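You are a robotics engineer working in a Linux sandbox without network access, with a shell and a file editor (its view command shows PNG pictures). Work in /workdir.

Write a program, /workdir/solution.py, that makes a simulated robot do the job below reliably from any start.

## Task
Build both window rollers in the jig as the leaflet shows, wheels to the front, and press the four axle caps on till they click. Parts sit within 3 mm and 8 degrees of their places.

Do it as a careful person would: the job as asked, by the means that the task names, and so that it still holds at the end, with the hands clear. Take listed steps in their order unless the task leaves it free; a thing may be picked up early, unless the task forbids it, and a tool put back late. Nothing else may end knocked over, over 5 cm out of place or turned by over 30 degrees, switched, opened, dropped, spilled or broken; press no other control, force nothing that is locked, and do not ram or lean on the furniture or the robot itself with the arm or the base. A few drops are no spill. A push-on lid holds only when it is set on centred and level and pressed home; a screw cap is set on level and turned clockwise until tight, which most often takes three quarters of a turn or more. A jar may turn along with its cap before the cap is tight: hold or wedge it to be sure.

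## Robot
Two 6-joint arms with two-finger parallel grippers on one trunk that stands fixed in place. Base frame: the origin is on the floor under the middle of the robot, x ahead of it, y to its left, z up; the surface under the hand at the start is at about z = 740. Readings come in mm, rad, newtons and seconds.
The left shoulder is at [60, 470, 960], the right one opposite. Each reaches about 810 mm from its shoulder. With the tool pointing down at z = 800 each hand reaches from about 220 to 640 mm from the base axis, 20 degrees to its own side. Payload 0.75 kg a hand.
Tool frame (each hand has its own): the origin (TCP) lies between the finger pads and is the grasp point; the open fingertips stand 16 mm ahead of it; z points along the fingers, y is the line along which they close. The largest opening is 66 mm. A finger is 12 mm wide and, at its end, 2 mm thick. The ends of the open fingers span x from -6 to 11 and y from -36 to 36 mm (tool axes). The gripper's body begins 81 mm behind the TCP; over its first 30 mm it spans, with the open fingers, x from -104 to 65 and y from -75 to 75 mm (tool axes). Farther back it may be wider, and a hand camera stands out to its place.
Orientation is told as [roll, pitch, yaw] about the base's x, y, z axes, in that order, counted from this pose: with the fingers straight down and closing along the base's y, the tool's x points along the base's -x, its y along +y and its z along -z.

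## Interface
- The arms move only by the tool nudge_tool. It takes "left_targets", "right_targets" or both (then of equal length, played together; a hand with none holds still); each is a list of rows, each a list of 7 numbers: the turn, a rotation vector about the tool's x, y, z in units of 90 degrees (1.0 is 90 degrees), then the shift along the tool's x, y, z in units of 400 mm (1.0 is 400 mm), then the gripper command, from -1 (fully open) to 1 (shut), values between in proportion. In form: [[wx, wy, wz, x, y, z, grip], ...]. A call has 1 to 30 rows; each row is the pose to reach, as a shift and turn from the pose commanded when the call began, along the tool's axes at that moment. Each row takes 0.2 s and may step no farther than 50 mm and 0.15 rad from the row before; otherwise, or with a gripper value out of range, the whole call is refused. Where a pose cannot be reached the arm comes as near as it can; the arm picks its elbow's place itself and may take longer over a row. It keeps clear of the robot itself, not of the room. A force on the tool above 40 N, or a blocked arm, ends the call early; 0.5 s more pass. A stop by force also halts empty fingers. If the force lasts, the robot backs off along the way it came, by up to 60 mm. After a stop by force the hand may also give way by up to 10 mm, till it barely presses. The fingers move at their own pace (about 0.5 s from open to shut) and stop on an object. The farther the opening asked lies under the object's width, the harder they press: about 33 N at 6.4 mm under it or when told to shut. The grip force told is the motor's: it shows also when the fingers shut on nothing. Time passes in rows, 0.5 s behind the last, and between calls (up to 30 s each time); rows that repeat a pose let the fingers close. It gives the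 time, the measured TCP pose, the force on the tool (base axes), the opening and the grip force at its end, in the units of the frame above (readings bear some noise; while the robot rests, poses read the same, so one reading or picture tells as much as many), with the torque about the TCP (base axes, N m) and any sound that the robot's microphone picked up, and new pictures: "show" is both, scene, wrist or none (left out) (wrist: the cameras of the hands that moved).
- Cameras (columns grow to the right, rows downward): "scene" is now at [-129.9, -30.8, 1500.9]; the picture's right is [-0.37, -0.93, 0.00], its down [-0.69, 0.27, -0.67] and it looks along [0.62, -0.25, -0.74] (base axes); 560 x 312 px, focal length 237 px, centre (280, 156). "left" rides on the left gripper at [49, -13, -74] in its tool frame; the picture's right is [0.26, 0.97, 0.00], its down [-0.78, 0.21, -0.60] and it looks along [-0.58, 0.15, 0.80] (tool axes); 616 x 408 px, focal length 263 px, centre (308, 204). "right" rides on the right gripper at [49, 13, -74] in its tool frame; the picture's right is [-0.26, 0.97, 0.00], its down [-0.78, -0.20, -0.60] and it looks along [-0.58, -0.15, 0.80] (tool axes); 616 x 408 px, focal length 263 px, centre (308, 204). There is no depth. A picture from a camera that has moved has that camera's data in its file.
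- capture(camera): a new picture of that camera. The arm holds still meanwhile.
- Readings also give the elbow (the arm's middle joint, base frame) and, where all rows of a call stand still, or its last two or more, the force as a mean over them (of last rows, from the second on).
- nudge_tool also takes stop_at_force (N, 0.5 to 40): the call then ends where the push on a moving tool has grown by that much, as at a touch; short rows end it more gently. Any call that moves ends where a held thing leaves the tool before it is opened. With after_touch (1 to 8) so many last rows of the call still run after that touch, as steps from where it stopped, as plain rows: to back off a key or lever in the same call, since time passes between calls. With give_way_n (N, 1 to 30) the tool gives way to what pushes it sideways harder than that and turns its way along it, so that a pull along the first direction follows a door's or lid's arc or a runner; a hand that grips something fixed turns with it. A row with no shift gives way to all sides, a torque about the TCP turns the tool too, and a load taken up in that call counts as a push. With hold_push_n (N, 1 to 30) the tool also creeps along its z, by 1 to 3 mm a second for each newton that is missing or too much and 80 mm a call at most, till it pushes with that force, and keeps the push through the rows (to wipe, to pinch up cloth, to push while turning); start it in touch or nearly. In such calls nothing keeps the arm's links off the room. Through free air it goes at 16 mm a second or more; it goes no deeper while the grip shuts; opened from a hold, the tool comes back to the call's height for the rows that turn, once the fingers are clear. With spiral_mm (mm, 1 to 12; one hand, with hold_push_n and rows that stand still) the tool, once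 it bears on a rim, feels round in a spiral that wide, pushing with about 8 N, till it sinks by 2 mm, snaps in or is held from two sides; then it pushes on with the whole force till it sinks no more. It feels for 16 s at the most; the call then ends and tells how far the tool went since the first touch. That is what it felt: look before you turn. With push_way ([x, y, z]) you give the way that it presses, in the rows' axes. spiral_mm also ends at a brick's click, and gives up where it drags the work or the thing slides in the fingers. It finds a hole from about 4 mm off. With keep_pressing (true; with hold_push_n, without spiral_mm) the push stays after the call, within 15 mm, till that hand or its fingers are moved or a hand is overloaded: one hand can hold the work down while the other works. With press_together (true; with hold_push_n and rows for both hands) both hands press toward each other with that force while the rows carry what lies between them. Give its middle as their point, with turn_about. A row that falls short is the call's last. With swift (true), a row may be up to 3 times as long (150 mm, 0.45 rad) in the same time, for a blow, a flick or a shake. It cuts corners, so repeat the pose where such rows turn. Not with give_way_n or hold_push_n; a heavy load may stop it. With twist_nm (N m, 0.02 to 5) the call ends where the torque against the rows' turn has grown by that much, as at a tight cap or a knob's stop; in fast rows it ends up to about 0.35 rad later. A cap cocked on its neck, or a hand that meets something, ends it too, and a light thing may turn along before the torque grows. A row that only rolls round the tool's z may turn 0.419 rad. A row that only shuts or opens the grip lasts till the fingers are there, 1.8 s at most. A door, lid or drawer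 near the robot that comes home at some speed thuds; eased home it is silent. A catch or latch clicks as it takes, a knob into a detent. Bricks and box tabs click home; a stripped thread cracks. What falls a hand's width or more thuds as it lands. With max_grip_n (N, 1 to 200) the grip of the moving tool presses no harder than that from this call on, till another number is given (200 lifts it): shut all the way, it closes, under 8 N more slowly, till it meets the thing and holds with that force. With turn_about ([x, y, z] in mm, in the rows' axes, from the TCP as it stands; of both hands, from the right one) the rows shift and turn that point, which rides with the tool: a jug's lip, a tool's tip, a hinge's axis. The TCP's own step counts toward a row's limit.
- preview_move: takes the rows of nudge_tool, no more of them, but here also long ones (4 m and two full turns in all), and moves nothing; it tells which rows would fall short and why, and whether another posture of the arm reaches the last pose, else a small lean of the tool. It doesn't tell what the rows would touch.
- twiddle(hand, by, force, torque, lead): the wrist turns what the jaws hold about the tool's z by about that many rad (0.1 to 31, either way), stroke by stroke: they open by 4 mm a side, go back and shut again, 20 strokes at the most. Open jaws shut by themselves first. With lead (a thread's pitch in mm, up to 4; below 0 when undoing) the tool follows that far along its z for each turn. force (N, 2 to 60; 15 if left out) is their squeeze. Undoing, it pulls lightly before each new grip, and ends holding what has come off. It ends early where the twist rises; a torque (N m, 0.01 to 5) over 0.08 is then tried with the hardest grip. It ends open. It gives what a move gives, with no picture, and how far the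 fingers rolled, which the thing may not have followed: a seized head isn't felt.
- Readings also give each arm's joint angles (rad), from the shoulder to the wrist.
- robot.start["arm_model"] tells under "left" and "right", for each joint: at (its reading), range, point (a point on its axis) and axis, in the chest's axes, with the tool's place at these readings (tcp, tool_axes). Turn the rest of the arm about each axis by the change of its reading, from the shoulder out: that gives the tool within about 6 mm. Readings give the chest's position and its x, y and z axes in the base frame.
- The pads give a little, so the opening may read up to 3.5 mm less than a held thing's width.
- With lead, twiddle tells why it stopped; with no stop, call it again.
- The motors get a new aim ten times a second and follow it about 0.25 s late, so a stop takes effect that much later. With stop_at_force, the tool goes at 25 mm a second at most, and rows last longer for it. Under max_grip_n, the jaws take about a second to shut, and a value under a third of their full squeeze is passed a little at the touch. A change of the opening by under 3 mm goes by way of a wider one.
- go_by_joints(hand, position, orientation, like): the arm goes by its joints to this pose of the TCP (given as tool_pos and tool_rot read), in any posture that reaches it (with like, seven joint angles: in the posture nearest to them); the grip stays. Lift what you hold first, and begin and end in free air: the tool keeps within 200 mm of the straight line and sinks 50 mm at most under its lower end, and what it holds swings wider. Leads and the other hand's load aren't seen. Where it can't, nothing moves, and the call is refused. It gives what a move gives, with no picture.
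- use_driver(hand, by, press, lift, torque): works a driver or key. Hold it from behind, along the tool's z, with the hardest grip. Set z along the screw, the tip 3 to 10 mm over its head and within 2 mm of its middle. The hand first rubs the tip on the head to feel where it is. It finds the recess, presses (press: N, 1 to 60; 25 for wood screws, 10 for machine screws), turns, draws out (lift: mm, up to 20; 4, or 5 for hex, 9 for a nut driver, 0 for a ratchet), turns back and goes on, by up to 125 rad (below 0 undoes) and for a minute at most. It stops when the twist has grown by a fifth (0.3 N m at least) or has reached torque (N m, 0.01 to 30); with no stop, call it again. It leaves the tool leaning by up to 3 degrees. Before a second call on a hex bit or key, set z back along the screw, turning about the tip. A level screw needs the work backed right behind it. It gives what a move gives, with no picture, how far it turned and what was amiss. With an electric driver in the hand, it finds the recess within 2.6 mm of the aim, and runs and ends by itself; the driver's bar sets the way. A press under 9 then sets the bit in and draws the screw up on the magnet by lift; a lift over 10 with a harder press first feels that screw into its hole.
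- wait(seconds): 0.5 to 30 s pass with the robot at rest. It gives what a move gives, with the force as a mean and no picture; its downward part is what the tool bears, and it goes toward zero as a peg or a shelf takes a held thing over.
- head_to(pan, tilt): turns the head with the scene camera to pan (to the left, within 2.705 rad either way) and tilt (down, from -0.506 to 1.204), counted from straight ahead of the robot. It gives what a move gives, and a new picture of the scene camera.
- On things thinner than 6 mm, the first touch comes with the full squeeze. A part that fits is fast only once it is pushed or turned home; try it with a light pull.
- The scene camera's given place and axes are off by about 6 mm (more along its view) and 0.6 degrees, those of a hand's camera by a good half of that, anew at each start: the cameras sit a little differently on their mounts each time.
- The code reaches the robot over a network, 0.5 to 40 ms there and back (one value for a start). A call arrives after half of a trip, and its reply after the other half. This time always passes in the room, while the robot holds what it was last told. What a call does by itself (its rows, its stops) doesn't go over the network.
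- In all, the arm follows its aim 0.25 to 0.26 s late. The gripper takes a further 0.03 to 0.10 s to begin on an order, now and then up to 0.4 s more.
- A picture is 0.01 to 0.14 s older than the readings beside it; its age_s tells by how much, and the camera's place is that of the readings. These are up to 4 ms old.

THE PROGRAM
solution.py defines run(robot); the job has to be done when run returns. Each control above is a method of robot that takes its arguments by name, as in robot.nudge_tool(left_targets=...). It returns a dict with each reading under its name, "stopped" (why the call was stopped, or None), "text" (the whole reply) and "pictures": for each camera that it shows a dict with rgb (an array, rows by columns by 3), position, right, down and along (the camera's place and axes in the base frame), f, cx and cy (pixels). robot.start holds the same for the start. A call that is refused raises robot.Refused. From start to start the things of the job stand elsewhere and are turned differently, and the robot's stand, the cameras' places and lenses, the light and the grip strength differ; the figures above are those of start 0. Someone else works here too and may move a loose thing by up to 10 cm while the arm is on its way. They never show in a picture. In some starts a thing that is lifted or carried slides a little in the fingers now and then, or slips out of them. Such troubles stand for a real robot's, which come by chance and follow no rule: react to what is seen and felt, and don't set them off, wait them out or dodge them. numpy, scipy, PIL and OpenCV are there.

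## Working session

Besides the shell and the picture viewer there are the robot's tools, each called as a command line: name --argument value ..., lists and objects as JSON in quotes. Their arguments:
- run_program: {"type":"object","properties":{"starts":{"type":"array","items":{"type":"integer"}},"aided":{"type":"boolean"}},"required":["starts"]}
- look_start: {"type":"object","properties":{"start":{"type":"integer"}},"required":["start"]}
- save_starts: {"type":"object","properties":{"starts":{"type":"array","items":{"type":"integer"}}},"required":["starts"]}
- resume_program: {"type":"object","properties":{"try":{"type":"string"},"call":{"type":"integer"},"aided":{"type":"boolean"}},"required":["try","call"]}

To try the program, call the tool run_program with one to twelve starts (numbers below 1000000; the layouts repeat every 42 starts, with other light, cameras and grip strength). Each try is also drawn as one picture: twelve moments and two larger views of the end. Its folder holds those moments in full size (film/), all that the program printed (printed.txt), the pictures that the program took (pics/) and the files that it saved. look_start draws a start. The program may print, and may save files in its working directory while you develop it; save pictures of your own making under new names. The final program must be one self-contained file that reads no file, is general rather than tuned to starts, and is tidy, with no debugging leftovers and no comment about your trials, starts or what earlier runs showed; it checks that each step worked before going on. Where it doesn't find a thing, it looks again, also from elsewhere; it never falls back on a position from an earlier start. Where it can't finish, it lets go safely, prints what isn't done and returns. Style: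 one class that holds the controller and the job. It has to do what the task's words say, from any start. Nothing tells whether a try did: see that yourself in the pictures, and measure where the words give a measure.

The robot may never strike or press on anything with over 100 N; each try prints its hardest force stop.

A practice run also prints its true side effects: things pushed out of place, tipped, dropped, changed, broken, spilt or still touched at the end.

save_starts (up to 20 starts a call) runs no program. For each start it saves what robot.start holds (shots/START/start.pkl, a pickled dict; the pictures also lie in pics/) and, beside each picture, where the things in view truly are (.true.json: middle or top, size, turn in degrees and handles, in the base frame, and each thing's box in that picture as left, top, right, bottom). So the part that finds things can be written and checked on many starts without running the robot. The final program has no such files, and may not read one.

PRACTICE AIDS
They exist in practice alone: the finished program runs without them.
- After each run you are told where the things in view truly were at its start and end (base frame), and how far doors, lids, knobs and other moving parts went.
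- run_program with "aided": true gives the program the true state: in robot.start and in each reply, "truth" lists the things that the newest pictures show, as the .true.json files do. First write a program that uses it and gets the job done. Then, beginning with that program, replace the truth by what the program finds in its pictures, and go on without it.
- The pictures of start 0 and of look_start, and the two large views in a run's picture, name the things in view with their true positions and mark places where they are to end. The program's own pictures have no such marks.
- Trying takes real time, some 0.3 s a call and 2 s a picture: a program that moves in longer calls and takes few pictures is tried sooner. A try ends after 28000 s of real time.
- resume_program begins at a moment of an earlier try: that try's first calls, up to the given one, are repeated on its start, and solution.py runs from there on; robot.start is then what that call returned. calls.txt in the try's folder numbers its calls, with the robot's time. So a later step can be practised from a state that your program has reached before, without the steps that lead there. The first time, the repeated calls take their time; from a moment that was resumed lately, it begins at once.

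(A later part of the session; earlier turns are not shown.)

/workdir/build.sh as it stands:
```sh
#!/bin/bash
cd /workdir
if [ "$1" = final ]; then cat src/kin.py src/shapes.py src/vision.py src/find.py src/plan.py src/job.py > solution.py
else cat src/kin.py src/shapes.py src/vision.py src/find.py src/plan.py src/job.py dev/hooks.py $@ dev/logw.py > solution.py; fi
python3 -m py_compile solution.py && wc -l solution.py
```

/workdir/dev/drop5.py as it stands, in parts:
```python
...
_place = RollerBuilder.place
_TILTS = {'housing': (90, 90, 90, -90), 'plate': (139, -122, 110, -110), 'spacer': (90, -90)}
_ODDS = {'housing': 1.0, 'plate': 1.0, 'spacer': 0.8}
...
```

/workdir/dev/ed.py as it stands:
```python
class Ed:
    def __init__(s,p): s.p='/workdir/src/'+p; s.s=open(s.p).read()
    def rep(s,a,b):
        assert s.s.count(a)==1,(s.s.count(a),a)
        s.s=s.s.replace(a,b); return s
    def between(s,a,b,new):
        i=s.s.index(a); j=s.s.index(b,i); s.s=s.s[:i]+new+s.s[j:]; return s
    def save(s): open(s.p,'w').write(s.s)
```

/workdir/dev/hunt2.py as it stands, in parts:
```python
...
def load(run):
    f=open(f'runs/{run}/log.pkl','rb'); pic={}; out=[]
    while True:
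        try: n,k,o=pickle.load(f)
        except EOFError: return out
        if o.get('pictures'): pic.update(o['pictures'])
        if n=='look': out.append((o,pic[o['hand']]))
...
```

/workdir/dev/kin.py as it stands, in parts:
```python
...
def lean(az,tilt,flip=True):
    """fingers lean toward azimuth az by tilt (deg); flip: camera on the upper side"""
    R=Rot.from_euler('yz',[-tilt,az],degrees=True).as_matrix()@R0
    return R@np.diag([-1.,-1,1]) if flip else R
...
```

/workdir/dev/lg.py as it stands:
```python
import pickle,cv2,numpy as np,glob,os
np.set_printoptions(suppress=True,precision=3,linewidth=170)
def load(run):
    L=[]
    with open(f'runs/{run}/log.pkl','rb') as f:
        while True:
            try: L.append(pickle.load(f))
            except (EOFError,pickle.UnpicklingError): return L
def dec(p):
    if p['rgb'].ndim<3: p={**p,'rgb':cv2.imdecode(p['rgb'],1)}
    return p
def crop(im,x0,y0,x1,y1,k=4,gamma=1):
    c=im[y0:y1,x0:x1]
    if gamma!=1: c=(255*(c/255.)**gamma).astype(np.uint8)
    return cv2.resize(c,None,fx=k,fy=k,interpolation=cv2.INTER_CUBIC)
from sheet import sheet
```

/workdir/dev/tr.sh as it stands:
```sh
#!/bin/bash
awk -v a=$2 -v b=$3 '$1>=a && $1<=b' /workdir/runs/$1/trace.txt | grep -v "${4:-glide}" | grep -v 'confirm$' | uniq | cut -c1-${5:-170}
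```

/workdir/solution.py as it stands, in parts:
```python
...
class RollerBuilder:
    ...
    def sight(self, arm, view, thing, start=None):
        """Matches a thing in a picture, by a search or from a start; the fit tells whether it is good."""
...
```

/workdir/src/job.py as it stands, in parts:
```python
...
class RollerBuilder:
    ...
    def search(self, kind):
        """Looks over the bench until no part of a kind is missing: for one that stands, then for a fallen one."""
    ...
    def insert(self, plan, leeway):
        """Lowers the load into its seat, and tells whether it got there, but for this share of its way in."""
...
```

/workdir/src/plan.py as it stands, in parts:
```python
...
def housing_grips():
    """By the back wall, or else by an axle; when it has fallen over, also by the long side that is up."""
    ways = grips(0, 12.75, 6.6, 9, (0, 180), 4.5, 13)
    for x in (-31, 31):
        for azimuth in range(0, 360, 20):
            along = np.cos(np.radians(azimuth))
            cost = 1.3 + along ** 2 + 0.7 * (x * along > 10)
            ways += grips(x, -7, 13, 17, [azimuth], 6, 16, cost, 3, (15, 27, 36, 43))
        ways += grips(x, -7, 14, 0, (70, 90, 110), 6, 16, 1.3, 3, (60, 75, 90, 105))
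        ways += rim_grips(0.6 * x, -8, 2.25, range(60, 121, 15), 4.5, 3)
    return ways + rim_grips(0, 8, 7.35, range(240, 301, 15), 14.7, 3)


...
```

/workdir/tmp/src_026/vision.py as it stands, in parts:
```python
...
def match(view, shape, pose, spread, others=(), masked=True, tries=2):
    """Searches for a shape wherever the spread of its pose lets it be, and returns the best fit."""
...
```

```bash
cd /workdir && time python3 dev/hunt3.py tmp/src_026
```

```text
tmp/src_026 41 ok 30 0h:WRONG 3c:WRONG 4c:WRONG 9w:none 15c:WRONG 17s:WRONG 19c:WRONG 22s:none 24c:WRONG 25c:WRONG 32s:WRONG
real	4m45.121s
user	9m9.444s
sys	0m5.254s
```

```bash
cd /workdir && sed -i 's/(90, 90, 90, -90)/(-90,)/; s/n \/ 60/n \/ 120/' dev/drop5.py && ./build.sh dev/drop5.py
```

```text
1924 solution.py
```

run_program --starts '[367,368,361,364]'

```text
start 367: the program ran to its end; ended at 259 s after 120 calls; force stops 0; side effects: none; picture: runs/031_start367/film.png
truly, at the start (base frame, mm): roller housing middle [508.0, 234.0, 753.0], turned -13.0 degrees; red spacer middle [376.0, 269.0, 745.0], turned -62.0 degrees; gold cover plate middle [520.0, -272.0, 749.0], turned -82.0 degrees; nylon wheel middle [339.0, 47.0, 745.0], turned 67.0 degrees; nylon wheel middle [431.0, 122.0, 745.0], turned 120.0 degrees; roller housing middle [319.0, -35.0, 753.0], turned -150.0 degrees; red spacer middle [528.0, 138.0, 745.0], turned -118.0 degrees; gold cover plate middle [445.0, -265.0, 749.0], turned -88.0 degrees; nylon wheel middle [373.0, 199.0, 745.0], turned 97.0 degrees; nylon wheel middle [306.0, 107.0, 745.0], turned 106.0 degrees; black axle cap middle [360.0, -160.0, 746.0], turned -38.0 degrees; black axle cap middle [328.0, -245.0, 746.0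], turned 82.0 degrees; black axle cap middle [342.0, -202.0, 746.0], turned 89.0 degrees; black axle cap middle [293.0, -249.0, 746.0], turned 105.0 degrees; clear filter housing middle [440.0, 304.0, 802.0], turned 90.0 degrees; clear filter housing middle [388.0, 389.0, 802.0], turned 90.0 degrees
truly, at the end (base frame, mm): roller housing middle [519.0, -55.0, 769.0], turned -90.0 degrees; red spacer middle [376.0, 269.0, 745.0], turned -62.0 degrees; gold cover plate middle [520.0, -272.0, 749.0], turned -82.0 degrees; nylon wheel middle [339.0, 47.0, 745.0], turned 67.0 degrees; nylon wheel middle [431.0, 122.0, 745.0], turned 120.0 degrees; roller housing middle [451.0, -55.0, 769.0], turned -90.0 degrees; red spacer middle [528.0, 138.0, 745.0], turned -118.0 degrees; gold cover plate middle [445.0, -265.0, 749.0], turned -88.0 degrees; nylon wheel middle [373.0, 199.0, 745.0], turned 97.0 degrees; nylon wheel middle [306.0, 107.0, 745.0], turned 106.0 degrees; black axle cap middle [360.0, -160.0, 746.0], turned -38.0 degrees; black axle cap middle [328.0, -245.0, 746.0], turned 82.0 degrees; black axle cap middle [342.0, -202.0, 746.0], turned 89.0 degrees; black axle cap middle [293.0, -249.0, 746.0], turned 105.0 degrees; clear filter housing middle [388.0, 389.0, 802.0], turned 90.0 degrees; swan neck spout middle [300.0, 377.0, 810.0], turned -90.0 degrees
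That did not work: the housing slipped out (test)
That did not work: a housing is not where it was seen
housing left 0
test over

start 368: the program ran to its end; ended at 604 s after 269 calls; force stops 0; side effects: none; picture: runs/031_start368/film.png
truly, at the start (base frame, mm): roller housing middle [415.0, 44.0, 753.0], turned 15.0 degrees; red spacer middle [490.0, 268.0, 745.0], turned 70.0 degrees; gold cover plate middle [601.0, -223.0, 749.0], turned 20.0 degrees; nylon wheel middle [534.0, 133.0, 745.0], turned 60.0 degrees; nylon wheel middle [590.0, 138.0, 745.0], turned -114.0 degrees; roller housing middle [411.0, -64.0, 753.0], turned -2.0 degrees; red spacer middle [491.0, -17.0, 745.0], turned -160.0 degrees; gold cover plate middle [372.0, -213.0, 749.0], turned -92.0 degrees; nylon wheel middle [382.0, 200.0, 745.0], turned 102.0 degrees; nylon wheel middle [433.0, 178.0, 745.0], turned 76.0 degrees; black axle cap middle [566.0, -152.0, 746.0], turned 104.0 degrees; black axle cap middle [470.0, -154.0, 746.0], turned 63.0 degrees; black axle cap middle [525.0, -130.0, 746.0], turned 78.0 degrees; black axle cap middle [479.0, -260.0, 746.0], turned 61.0 degrees; clear filter housing middle [540.0, 354.0, 802.0], turned 90.0 degrees; swan neck spout middle [400.0, 427.0, 810.0], turned -90.0 degrees
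truly, at the end (base frame, mm): roller housing middle [619.0, -4.0, 769.0], turned -90.0 degrees; red spacer middle [490.0, 268.0, 745.0], turned 70.0 degrees; gold cover plate middle [601.0, -223.0, 749.0], turned 20.0 degrees; nylon wheel middle [534.0, 133.0, 745.0], turned 60.0 degrees; nylon wheel middle [590.0, 138.0, 745.0], turned -114.0 degrees; roller housing middle [551.0, -5.0, 769.0], turned -90.0 degrees; red spacer middle [491.0, -17.0, 745.0], turned -160.0 degrees; gold cover plate middle [372.0, -213.0, 749.0], turned -92.0 degrees; nylon wheel middle [382.0, 200.0, 745.0], turned 102.0 degrees; nylon wheel middle [433.0, 178.0, 745.0], turned 76.0 degrees; black axle cap middle [470.0, -154.0, 746.0], turned 63.0 degrees; black axle cap middle [525.0, -130.0, 746.0], turned 78.0 degrees; black axle cap middle [479.0, -260.0, 746.0], turned 61.0 degrees; swan neck spout middle [400.0, 427.0, 810.0], turned -90.0 degrees; clear filter housing middle [488.0, 439.0, 802.0], turned 90.0 degrees; grey inlet elbow middle [413.0, 567.0, 755.0], turned -75.0 degrees
That did not work: a housing is not where it was seen
That did not work: the housing slipped out (test)
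That did not work: a housing is not where it was seen
That did not work: the housing does not go in
That did not work: a housing is not where it was seen
housing left 0
test over

start 361: the program ran to its end; ended at 526 s after 218 calls; force stops 0; side effects: none; picture: runs/031_start361/film.png
truly, at the start (base frame, mm): roller housing middle [580.0, 131.0, 753.0], turned -86.0 degrees; red spacer middle [355.0, -16.0, 745.0], turned -47.0 degrees; gold cover plate middle [583.0, -217.0, 749.0], turned -93.0 degrees; nylon wheel middle [419.0, 201.0, 745.0], turned 119.0 degrees; nylon wheel middle [338.0, 42.0, 745.0], turned 110.0 degrees; roller housing middle [475.0, 178.0, 753.0], turned -92.0 degrees; red spacer middle [438.0, -132.0, 745.0], turned 84.0 degrees; gold cover plate middle [497.0, -259.0, 749.0], turned -93.0 degrees; nylon wheel middle [412.0, 257.0, 745.0], turned 108.0 degrees; nylon wheel middle [416.0, 116.0, 745.0], turned -8.0 degrees; black axle cap middle [364.0, -110.0, 746.0], turned 93.0 degrees; black axle cap middle [411.0, -302.0, 746.0], turned 38.0 degrees; black axle cap middle [411.0, -181.0, 746.0], turned 94.0 degrees; black axle cap middle [330.0, -121.0, 746.0], turned -10.0 degrees; clear filter housing middle [490.0, 305.0, 802.0], turned 90.0 degrees; swan neck spout middle [350.0, 377.0, 810.0], turned -90.0 degrees
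truly, at the end (base frame, mm): roller housing middle [501.0, -54.0, 769.0], turned -90.0 degrees; red spacer middle [355.0, -16.0, 745.0], turned -47.0 degrees; gold cover plate middle [583.0, -217.0, 749.0], turned -93.0 degrees; nylon wheel middle [419.0, 201.0, 745.0], turned 119.0 degrees; nylon wheel middle [338.0, 42.0, 745.0], turned 110.0 degrees; roller housing middle [569.0, -54.0, 769.0], turned -90.0 degrees; red spacer middle [438.0, -132.0, 745.0], turned 84.0 degrees; gold cover plate middle [497.0, -259.0, 749.0], turned -93.0 degrees; nylon wheel middle [412.0, 257.0, 745.0], turned 108.0 degrees; nylon wheel middle [416.0, 116.0, 745.0], turned -8.0 degrees; black axle cap middle [364.0, -110.0, 746.0], turned 93.0 degrees; black axle cap middle [411.0, -302.0, 746.0], turned 38.0 degrees; black axle cap middle [411.0, -181.0, 746.0], turned 94.0 degrees; black axle cap middle [330.0, -121.0, 746.0], turned -10.0 degrees; swan neck spout middle [350.0, 377.0, 810.0], turned -90.0 degrees; clear filter housing middle [438.0, 390.0, 802.0], turned 90.0 degrees
That did not work: a housing is not where it was seen
That did not work: the housing slipped out (test)
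That did not work: a housing is not where it was seen
housing left 0
test over

start 364: the program ran to its end; ended at 479 s after 208 calls; force stops 0; side effects: none; picture: runs/031_start364/film.png
truly, at the start (base frame, mm): roller housing middle [683.0, 237.0, 753.0], turned 150.0 degrees; red spacer middle [468.0, -304.0, 745.0], turned 7.0 degrees; gold cover plate middle [637.0, -250.0, 749.0], turned -106.0 degrees; nylon wheel middle [560.0, 116.0, 745.0], turned 52.0 degrees; nylon wheel middle [482.0, 99.0, 745.0], turned 85.0 degrees; roller housing middle [438.0, 12.0, 753.0], turned 33.0 degrees; red spacer middle [464.0, -125.0, 745.0], turned 98.0 degrees; gold cover plate middle [573.0, -264.0, 749.0], turned -93.0 degrees; nylon wheel middle [435.0, 180.0, 745.0], turned 65.0 degrees; nylon wheel middle [523.0, 174.0, 745.0], turned -43.0 degrees; black axle cap middle [562.0, -169.0, 746.0], turned 76.0 degrees; black axle cap middle [489.0, -197.0, 746.0], turned 86.0 degrees; black axle cap middle [394.0, -100.0, 746.0], turned 65.0 degrees; black axle cap middle [418.0, -273.0, 746.0], turned -5.0 degrees; swan neck spout middle [400.0, 377.0, 810.0], turned -90.0 degrees; clear filter housing middle [540.0, 304.0, 802.0], turned 90.0 degrees
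truly, at the end (base frame, mm): roller housing middle [619.0, -54.0, 769.0], turned -90.0 degrees; red spacer middle [468.0, -304.0, 745.0], turned 7.0 degrees; gold cover plate middle [637.0, -250.0, 749.0], turned -106.0 degrees; nylon wheel middle [560.0, 116.0, 745.0], turned 52.0 degrees; nylon wheel middle [482.0, 99.0, 745.0], turned 85.0 degrees; roller housing middle [551.0, -55.0, 769.0], turned -90.0 degrees; red spacer middle [464.0, -125.0, 745.0], turned 98.0 degrees; gold cover plate middle [573.0, -264.0, 749.0], turned -93.0 degrees; nylon wheel middle [435.0, 180.0, 745.0], turned 65.0 degrees; nylon wheel middle [523.0, 174.0, 745.0], turned -43.0 degrees; black axle cap middle [394.0, -100.0, 746.0], turned 65.0 degrees; swan neck spout middle [400.0, 377.0, 810.0], turned -90.0 degrees; clear filter housing middle [488.0, 389.0, 802.0], turned 90.0 degrees; grey inlet elbow middle [413.0, 517.0, 755.0], turned -75.0 degrees; red flow knob middle [486.0, 499.0, 750.0], turned -90.0 degrees; orange sealing ring middle [411.0, 630.0, 743.0], turned 90.0 degrees
That did not work: the housing slipped out (test)
housing left 0
test over
```

```bash
cd /workdir; for s in 367 368 361 364; do echo == $s; grep 'DROP\|UNEARTH\|CRASH\|PLAN\|MISHAP' runs/031_start$s/trace.txt | cut -c1-125; done
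```

```text
== 367
  26 PLAN housing right grip w6 az80 lean15 cost 1.4 [ 322.4  -37.8  740.  -150.2] -> [522.9 -58.5 756.  -90.5] seat clock 65
  42 DROP housing -90 [ 315.7  -68.6  785.  -120.7] tip 52.321972373857534
  52 PLAN housing left grip w4 az0 lean33 cost 1.2 [ 303.1  -60.   740.  -124.8] -> [454.6 -57.5 756.  -90.1] seat clock 122.
  55   MISHAP confirm a housing is not where it was seen
  59 PLAN housing left grip w6 az80 lean27 cost 1.5 [ 351.7  -86.5  740.  -124.5] -> [454.7 -57.3 756.  -90. ] seat clock 142
  93 PLAN housing left grip w6 az80 lean36 cost 1.7 [511.8 231.9 740.  -12.3] -> [522.4 -57.  756.  -90. ] seat clock 206.8 c
== 368
  26 PLAN housing right grip w6 az100 lean27 cost 2.2 [410.8 -63.7 740.   -2.5] -> [552.   -4.3 756.  -90.2] seat clock 67.9 
  30   MISHAP confirm a housing is not where it was seen
  34 PLAN housing right grip w6 az100 lean36 cost 3.0 [447.9 -98.5 740.   -4. ] -> [552.3  -4.4 756.  -90.2] seat clock 85.4 
  50 DROP housing -90 [429.7 -79.9 757.9  90. ] tip 23.206995734963925
  88   UNEARTH (array([429.7, -79.5, 755.2,  88.8]), 'tilt 90')
  88 PLAN housing right grip w4 az75 lean90 cost 6.2 [429.7 -79.5 755.2  88.8] -> [421.  -49.9 751.9 -90.1] HOP clock 213.1 c
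 111 PLAN housing left grip w6 az80 lean27 cost 1.8 [420.9 -49.8 740.  -90. ] -> [555.5  -5.1 756.  -90.1] seat clock 271.6 c
 116   MISHAP confirm a housing is not where it was seen
 119 PLAN housing left grip w6 az20 lean27 cost 3.0 [419.9  43.4 739.9  15.3] -> [555.4  -5.1 756.  -90.1] seat clock 294.9 c
 169  MISHAP place the housing does not go in
 182 PLAN housing left grip w6 az80 lean36 cost 2.5 [420.9 -50.1 740.  -89.7] -> [555.5  -5.  756.  -90.1] seat clock 420.7 c
 184   MISHAP confirm a housing is not where it was seen
 187 PLAN housing right grip w6 az160 lean27 cost 3.0 [387.9 -55.9 740.  -59.8] -> [555.5  -4.9 756.  -90.1] seat clock 434.7
 214 PLAN housing right grip w4 az0 lean25 cost 5.4 [414.   53.2 740.   36.1] -> [454.3 -79.9 740.3 -30.1] HOP clock 486.0 cp
 241 PLAN housing right grip w6 az140 lean36 cost 3.3 [455.2 -78.8 740.  -30.1] -> [623.9  -5.5 755.8 -90.2] seat clock 543.4
== 361
  26 PLAN housing left grip w6 az80 lean27 cost 1.8 [577.1 133.1 740.  -85.8] -> [498.5 -51.6 756.  -89.7] seat clock 63.4 cp
  31   MISHAP confirm a housing is not where it was seen
  36 PLAN housing left grip w6 az80 lean27 cost 2.6 [533.3 103.6 740.  -87.8] -> [498.8 -52.2 756.  -89.8] seat clock 90.5 cp
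  52 DROP housing -90 [586.1 112.7 762.1  90.5] tip 29.355661723880758
  90   UNEARTH False
  96   UNEARTH (array([581.7, 115.2, 751.3, -86.1]), 'tilt 30')
  96 PLAN housing left grip w4 az0 lean15 cost 1.6 [581.7 115.2 751.3 -86.1] -> [428.2  -7.7 740.1 -89.9] HOP clock 245.9 cpu
  98   MISHAP confirm a housing is not where it was seen
 131   UNEARTH (array([587.9, 112.5, 754.8,  92. ]), 'tilt 88')
 131 PLAN housing left grip w6 az60 lean43 cost 6.4 [587.9 112.5 754.8  92. ] -> [499.4 -52.8 756.  -89.8] seat clock 340.8 c
 158 PLAN housing left grip w4 az180 lean15 cost 3.5 [473.1 180.  740.  -91.9] -> [367.9 112.  740.2 -59.8] HOP clock 407.5 c
 181 PLAN housing right grip w6 az80 lean27 cost 1.8 [368.  111.7 740.  -60.1] -> [567.4 -52.8 756.1 -90. ] seat clock 451.9 
== 364
  26 PLAN housing right grip w6 az100 lean27 cost 2.6 [438.2   9.9 740.   33.3] -> [551.  -57.4 756.  -90.3] seat clock 69.8 
  41 DROP housing -90 [457.  -45.4 760.6  60.7] tip 29.17686498555986
  81   UNEARTH (array([457.8, -45.6, 754.2,  59.1]), 'tilt 89')
  81 PLAN housing right grip w4 az90 lean90 cost 5.5 [457.8 -45.6 754.2  59.1] -> [ 388.9 -195.1  751.6   89.7] HOP clock 206
 105 PLAN housing right grip w4 az180 lean33 cost 1.4 [ 388.9 -194.5  740.    89.2] -> [546.6 -57.2 756.  -90.4] seat clock 2
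 136 PLAN housing left grip w6 az-140 lean15 cost 7.4 [680.9 234.2 740.  150. ] -> [386.5 108.9 739.9 -90.4] HOP clock 330.5 
 166 PLAN housing right grip w6 az100 lean27 cost 1.9 [387.1 108.2 740.  -90.4] -> [614.3 -57.3 756.  -90.3] seat clock 393.9
```

```bash
cd /workdir && cat > dev/stat2.py <<'EOF'
import glob,re,collections,sys
S=collections.defaultdict(list)
for f in sorted(glob.glob('runs/0[12-9][0-9]_start*/trace.txt')):
    if int(f[5:8])<int(sys.argv[1]): continue
    T=open(f).read(); parts=re.split(r'\n(?= *\d+ +PLAN )',T)
    for p in parts[1:]:
        m=re.match(r' *(\d+) +PLAN (\w+) (\w+) grip w(\d+) az(-?\d+) lean(\d+).*?(seat|HOP)',p)
        if not m or m[7]!='seat' or m[2]!=sys.argv[2] or 'DROP '+m[2] in p: continue
        n=len(re.findall(r'\d +align\n',p))
        if not n: continue
        mis=re.search('MISHAP \w+ (.*)',p); az=int(m[5])
        fail=mis and ('not go in' in mis[1] or 'sit right' in mis[1] or 'reach' in mis[1])
        S[(m[4],min(abs(az),180-abs(az)))].append((n,fail and f[5:8]+'_'+f.split('start')[1].split('/')[0]+':'+m[1]+' '+m[3][0]+' az%d'%az+' '+mis[1][-10:]))
for k in sorted(S): print(k,len(S[k]),dict(collections.Counter(n for n,_ in S[k])),[f for _,f in S[k] if f])
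EOF
python3 dev/stat2.py 15 housing
```

```text
('4', 0) 44 {1: 38, 2: 5, 4: 1} ['021_314:81 r az180  sit right']
('6', 0) 7 {1: 5, 4: 1, 3: 1} []
('6', 20) 15 {4: 5, 1: 9, 2: 1} ['030_372:83 l az20  not go in', '031_368:119 l az20  not go in']
('6', 40) 4 {1: 4} ['018_222:58 l az40  sit right', '018_223:83 r az140  sit right']
('6', 60) 23 {1: 18, 4: 2, 2: 3} ['020_309:26 l az120  not go in', '020_309:86 l az120  not go in', '020_310:111 r az120 nnot reach', '020_310:139 r az120 nnot reach', '020_310:173 r az120 nnot reach']
('6', 80) 95 {1: 76, 2: 14, 3: 2, 4: 3} ['020_310:30 l az80  sit right', '024_320:79 r az100  not go in']/workdir/dev/stat2.py:11: SyntaxWarning: invalid escape sequence '\w'
  mis=re.search('MISHAP \w+ (.*)',p); az=int(m[5])
```

```bash
cd /workdir && cat > tmp/v5.py <<'EOF'
import sys; A=sys.argv[1:]; sys.argv=['x']; sys.path.insert(0,'dev')
from hunt2 import *
ims=[]
for a in A:
    run,ns=a.split(':'); L=load(run)
    for n in map(int,ns.split(',')):
        lk,pic=[x for x in L if x[0]['n']==n][-1]; im=(255*(cv2.imdecode(pic['rgb'],1)/255.)**.7).astype(np.uint8)
        held=[f for f in lk['fits'] if f[1]][-1]; c=held[8].mean(0); z=2.2
        M=np.array([[z,0,330-z*c[0]],[0,z,330-z*c[1]]]); im=cv2.warpAffine(im,M,(660,660),flags=cv2.INTER_CUBIC)
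        for f in lk['fits']:
            u=(f[8][::2]*z+M[:,2]).round().astype(int); u=u[((u>=0)&(u<660)).all(1)]; im[u[:,1],u[:,0]]=(0,255,0) if f[1] else (0,255,255)
        print(n,[(f[0][:2],f[1],round(f[3],2),round(f[4],2),round(f[5],1)) for f in lk['fits']]); ims.append(im)
cv2.imwrite('view/v.png',np.hstack(ims)[...,::-1])
EOF
dev/tr.sh 031_start368 125 170 'glide\|slide\|ADD' 150 | head -60; python3 tmp/v5.py 030_start372:113 031_start368:147
```

```text
 128  open 0 4.9
 130  look l ca!0.18/0.7/1 ca!0.28/0.7/3 ho*=0.66/0.5/3 n 15
 130   held [23.06  4.42 45.68] tilt [1.33 1.41] w 5.1
 130 place
 134  fly left [-0.65  0.97  0.85 -0.32  0.96 -2.44] err [-2  5  3  3  7  6]
 135  look l ho!0.23/0.9/4 ho!0.23/0.9/2 ji=0.72/0.4/5 ho*=0.74/0.5/3 n 15
 135   held [23.73  4.62 45.79] tilt [ 3.12 -2.17] w 5.1
 135  align
 137   look l ho!0.26/0.9/7 ho!0.19/0.8/2 ji=0.72/0.4/4 ho*=0.77/0.5/2 ho=0.59/0.9/3 n 15
 137    held [24.04  4.73 45.8 ] tilt [-1.05  0.02] w 5.1
 139   look l ho=0.61/0.9/3 ji=0.75/0.3/2 ho*=0.76/0.5/1 n 15
 139    held [24.22  4.82 45.76] tilt [-0.69 -0.34] w 5.1
 140   lower to 14.3 got 18.9 [-2.3, 2.1, 0.8]
 141   look l ho=0.61/0.9/2 ji=0.73/0.4/2 ho*=0.75/0.5/2 n 15
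 141    held [24.66  4.96 45.78] tilt [-0.88 -0.71] w 5.1
 142   lower to 10.3 got 11.3 [1.8, -1.5, 0.6]
 142  insert
 143   lower to 2.3 got 8.2 [-5.0, 2.6, 4.8]
 143  align
 145   look l ho=0.58/0.9/3 ji=0.71/0.4/2 ho*=0.75/0.5/4 n 15
 145    held [24.27  5.18 46.19] tilt [ 1.1  -0.34] w 5.1
 147   look l ho=0.59/0.9/2 ji=0.68/0.4/2 ho*=0.71/0.5/2 n 15
 147    held [23.95  5.26 46.49] tilt [ 0.04 -0.41] w 5.1
 148   lower to 14.3 got 12.9 [-6.7, 5.0, 0.3]
 149   look l ho=0.59/0.8/2 ji=0.74/0.4/2 ho*=0.71/0.5/1 n 15
 149    held [23.87  5.35 46.56] tilt [ 0.39 -0.3 ] w 5.1
 150   lower to 10.3 got 9.3 [-8.4, 6.3, 0.9]
 150  insert
 151   lower to 2.3 got 8.4 [-7.0, 5.9, 4.5]
 151  align
 153   look l ho=0.59/0.9/2 ji=0.74/0.4/2 ho*=0.71/0.5/3 n 15
 153    held [23.92  5.28 47.03] tilt [ 0.94 -0.22] w 5.1
 155   look l ho=0.60/0.9/2 ji=0.67/0.4/1 ho*=0.69/0.5/1 n 15
 155    held [24.1   5.34 47.33] tilt [-0.26 -0.17] w 5.1
 156   lower to 14.3 got 14.3 [-7.3, 5.7, 1.7]
 157   look l ho=0.57/0.9/2 ji=0.75/0.4/1 ho*=0.68/0.5/2 n 15
 157    held [23.57  5.29 47.35] tilt [-0.12 -0.22] w 5.1
 158   lower to 10.3 got 12.0 [-4.5, 3.3, 0.7]
 158  insert
 159   lower to 2.3 got 9.0 [-3.1, 1.9, 5.2]
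 159  align
 161   look l ho=0.57/0.9/2 ji=0.69/0.4/1 ho*=0.66/0.6/4 n 15
 161    held [23.81  5.59 47.83] tilt [ 1.63 -0.13] w 5.1
 163   look l ho=0.60/0.9/2 ji=0.67/0.4/2 ho*=0.62/0.6/3 n 15
 163    held [23.81  5.77 48.31] tilt [ 0.77 -0.18] w 5.1
 165   look l ho=0.56/0.9/2 ji=0.70/0.4/1 ho*=0.60/0.5/2 n 15
 165    held [23.94  5.96 48.56] tilt [-0.46 -0.4 ] w 5.1
 166   lower to 14.3 got 13.9 [-6.3, 4.5, -0.2]
 167   look l ho=0.59/0.9/2 ji=0.71/0.4/1 ho*=0.62/0.6/2 n 15
 167    held [23.99  6.1  48.84] tilt [-0.1  -0.28] w 5.1
 168   lower to 10.3 got 11.7 [-7.0, 4.3, 1.2]
 168  insert
 169   lower to 2.3 got 10.3 [-5.7, 4.3, 5.0]
 169  MISHAP place the housing does not go in
 169 free_hand
 170  open 0 4.6
113 [('sp', False, np.float64(0.91), np.float64(0.73), np.float64(1.2)), ('ho', False, np.float64(0.71), np.float64(0.64), np.float64(2.0)), ('ji', False, np.float64(0.8), np.float64(0.33), np.float64(1.3)), ('ho', True, np.float64(0.81), np.float64(0.46), np.float64(1.2))]
147 [('sp', False, np.float64(0.74), np.float64(1.0), np.float64(2.0)), ('ho', False, np.float64(0.59), np.float64(0.88), np.float64(2.4)), ('ji', False, np.float64(0.68), np.float64(0.41), np.float64(2.0)), ('ho', True, np.float64(0.71), np.float64(0.52), np.float64(2.1))]
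```

View /workdir/view/v.png

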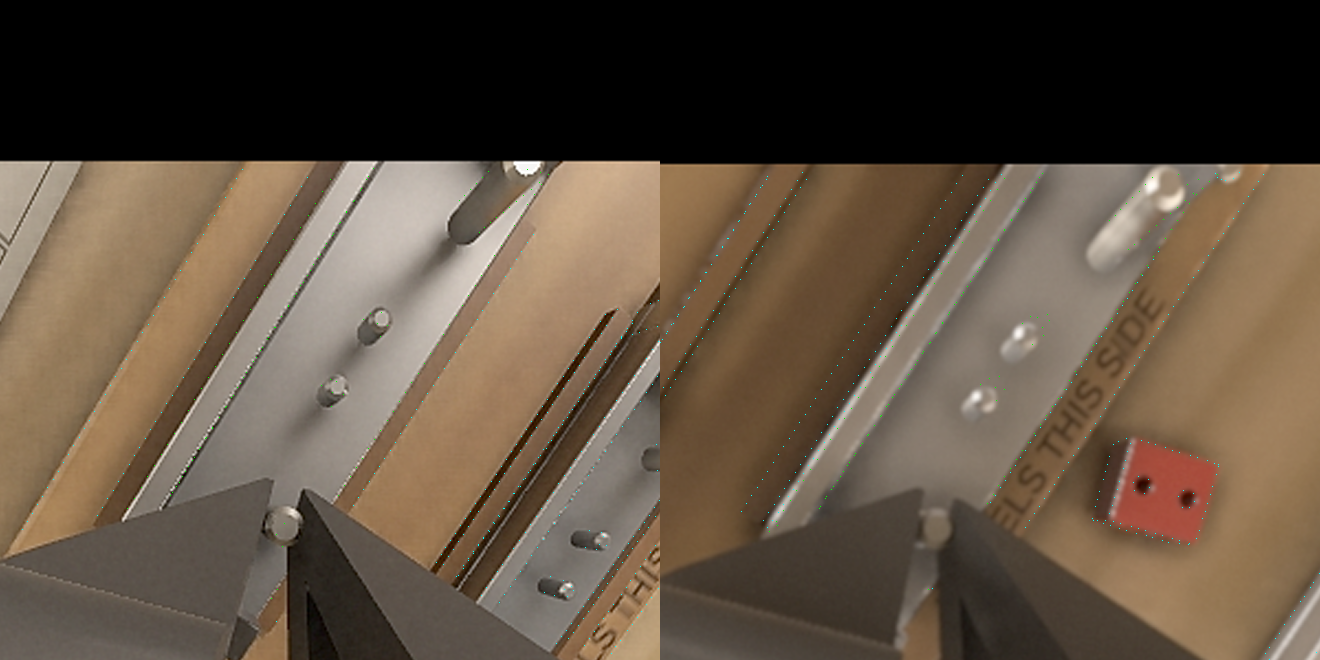

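```bash
cd /workdir && python3 - <<'EOF'
import sys; sys.path.insert(0,'dev')
from ed import Ed
e=Ed('plan.py')
e.rep("""            along = np.cos(np.radians(azimuth))
            cost = 1.3 + along ** 2 + 0.7 * (x * along > 10)
""","""            along = np.cos(np.radians(azimuth))  # Held lengthwise, its ends are out of the camera's sight.
            cost = 1.3 + along ** 2 + along ** 4 + 0.7 * (x * along > 10)
""")
e.save()
EOF
awk 'length>120' src/*.py; ./build.sh final; python3 -m pyflakes solution.py 2>/dev/null; grep -n -i 'trace\|debug\|pickle\|open(\|truth\|start [0-9]' solution.py; cp solution.py tmp/final_032.py; rm -rf tmp/src_032; cp -r src tmp/src_032
```

```text
1759 solution.py
```

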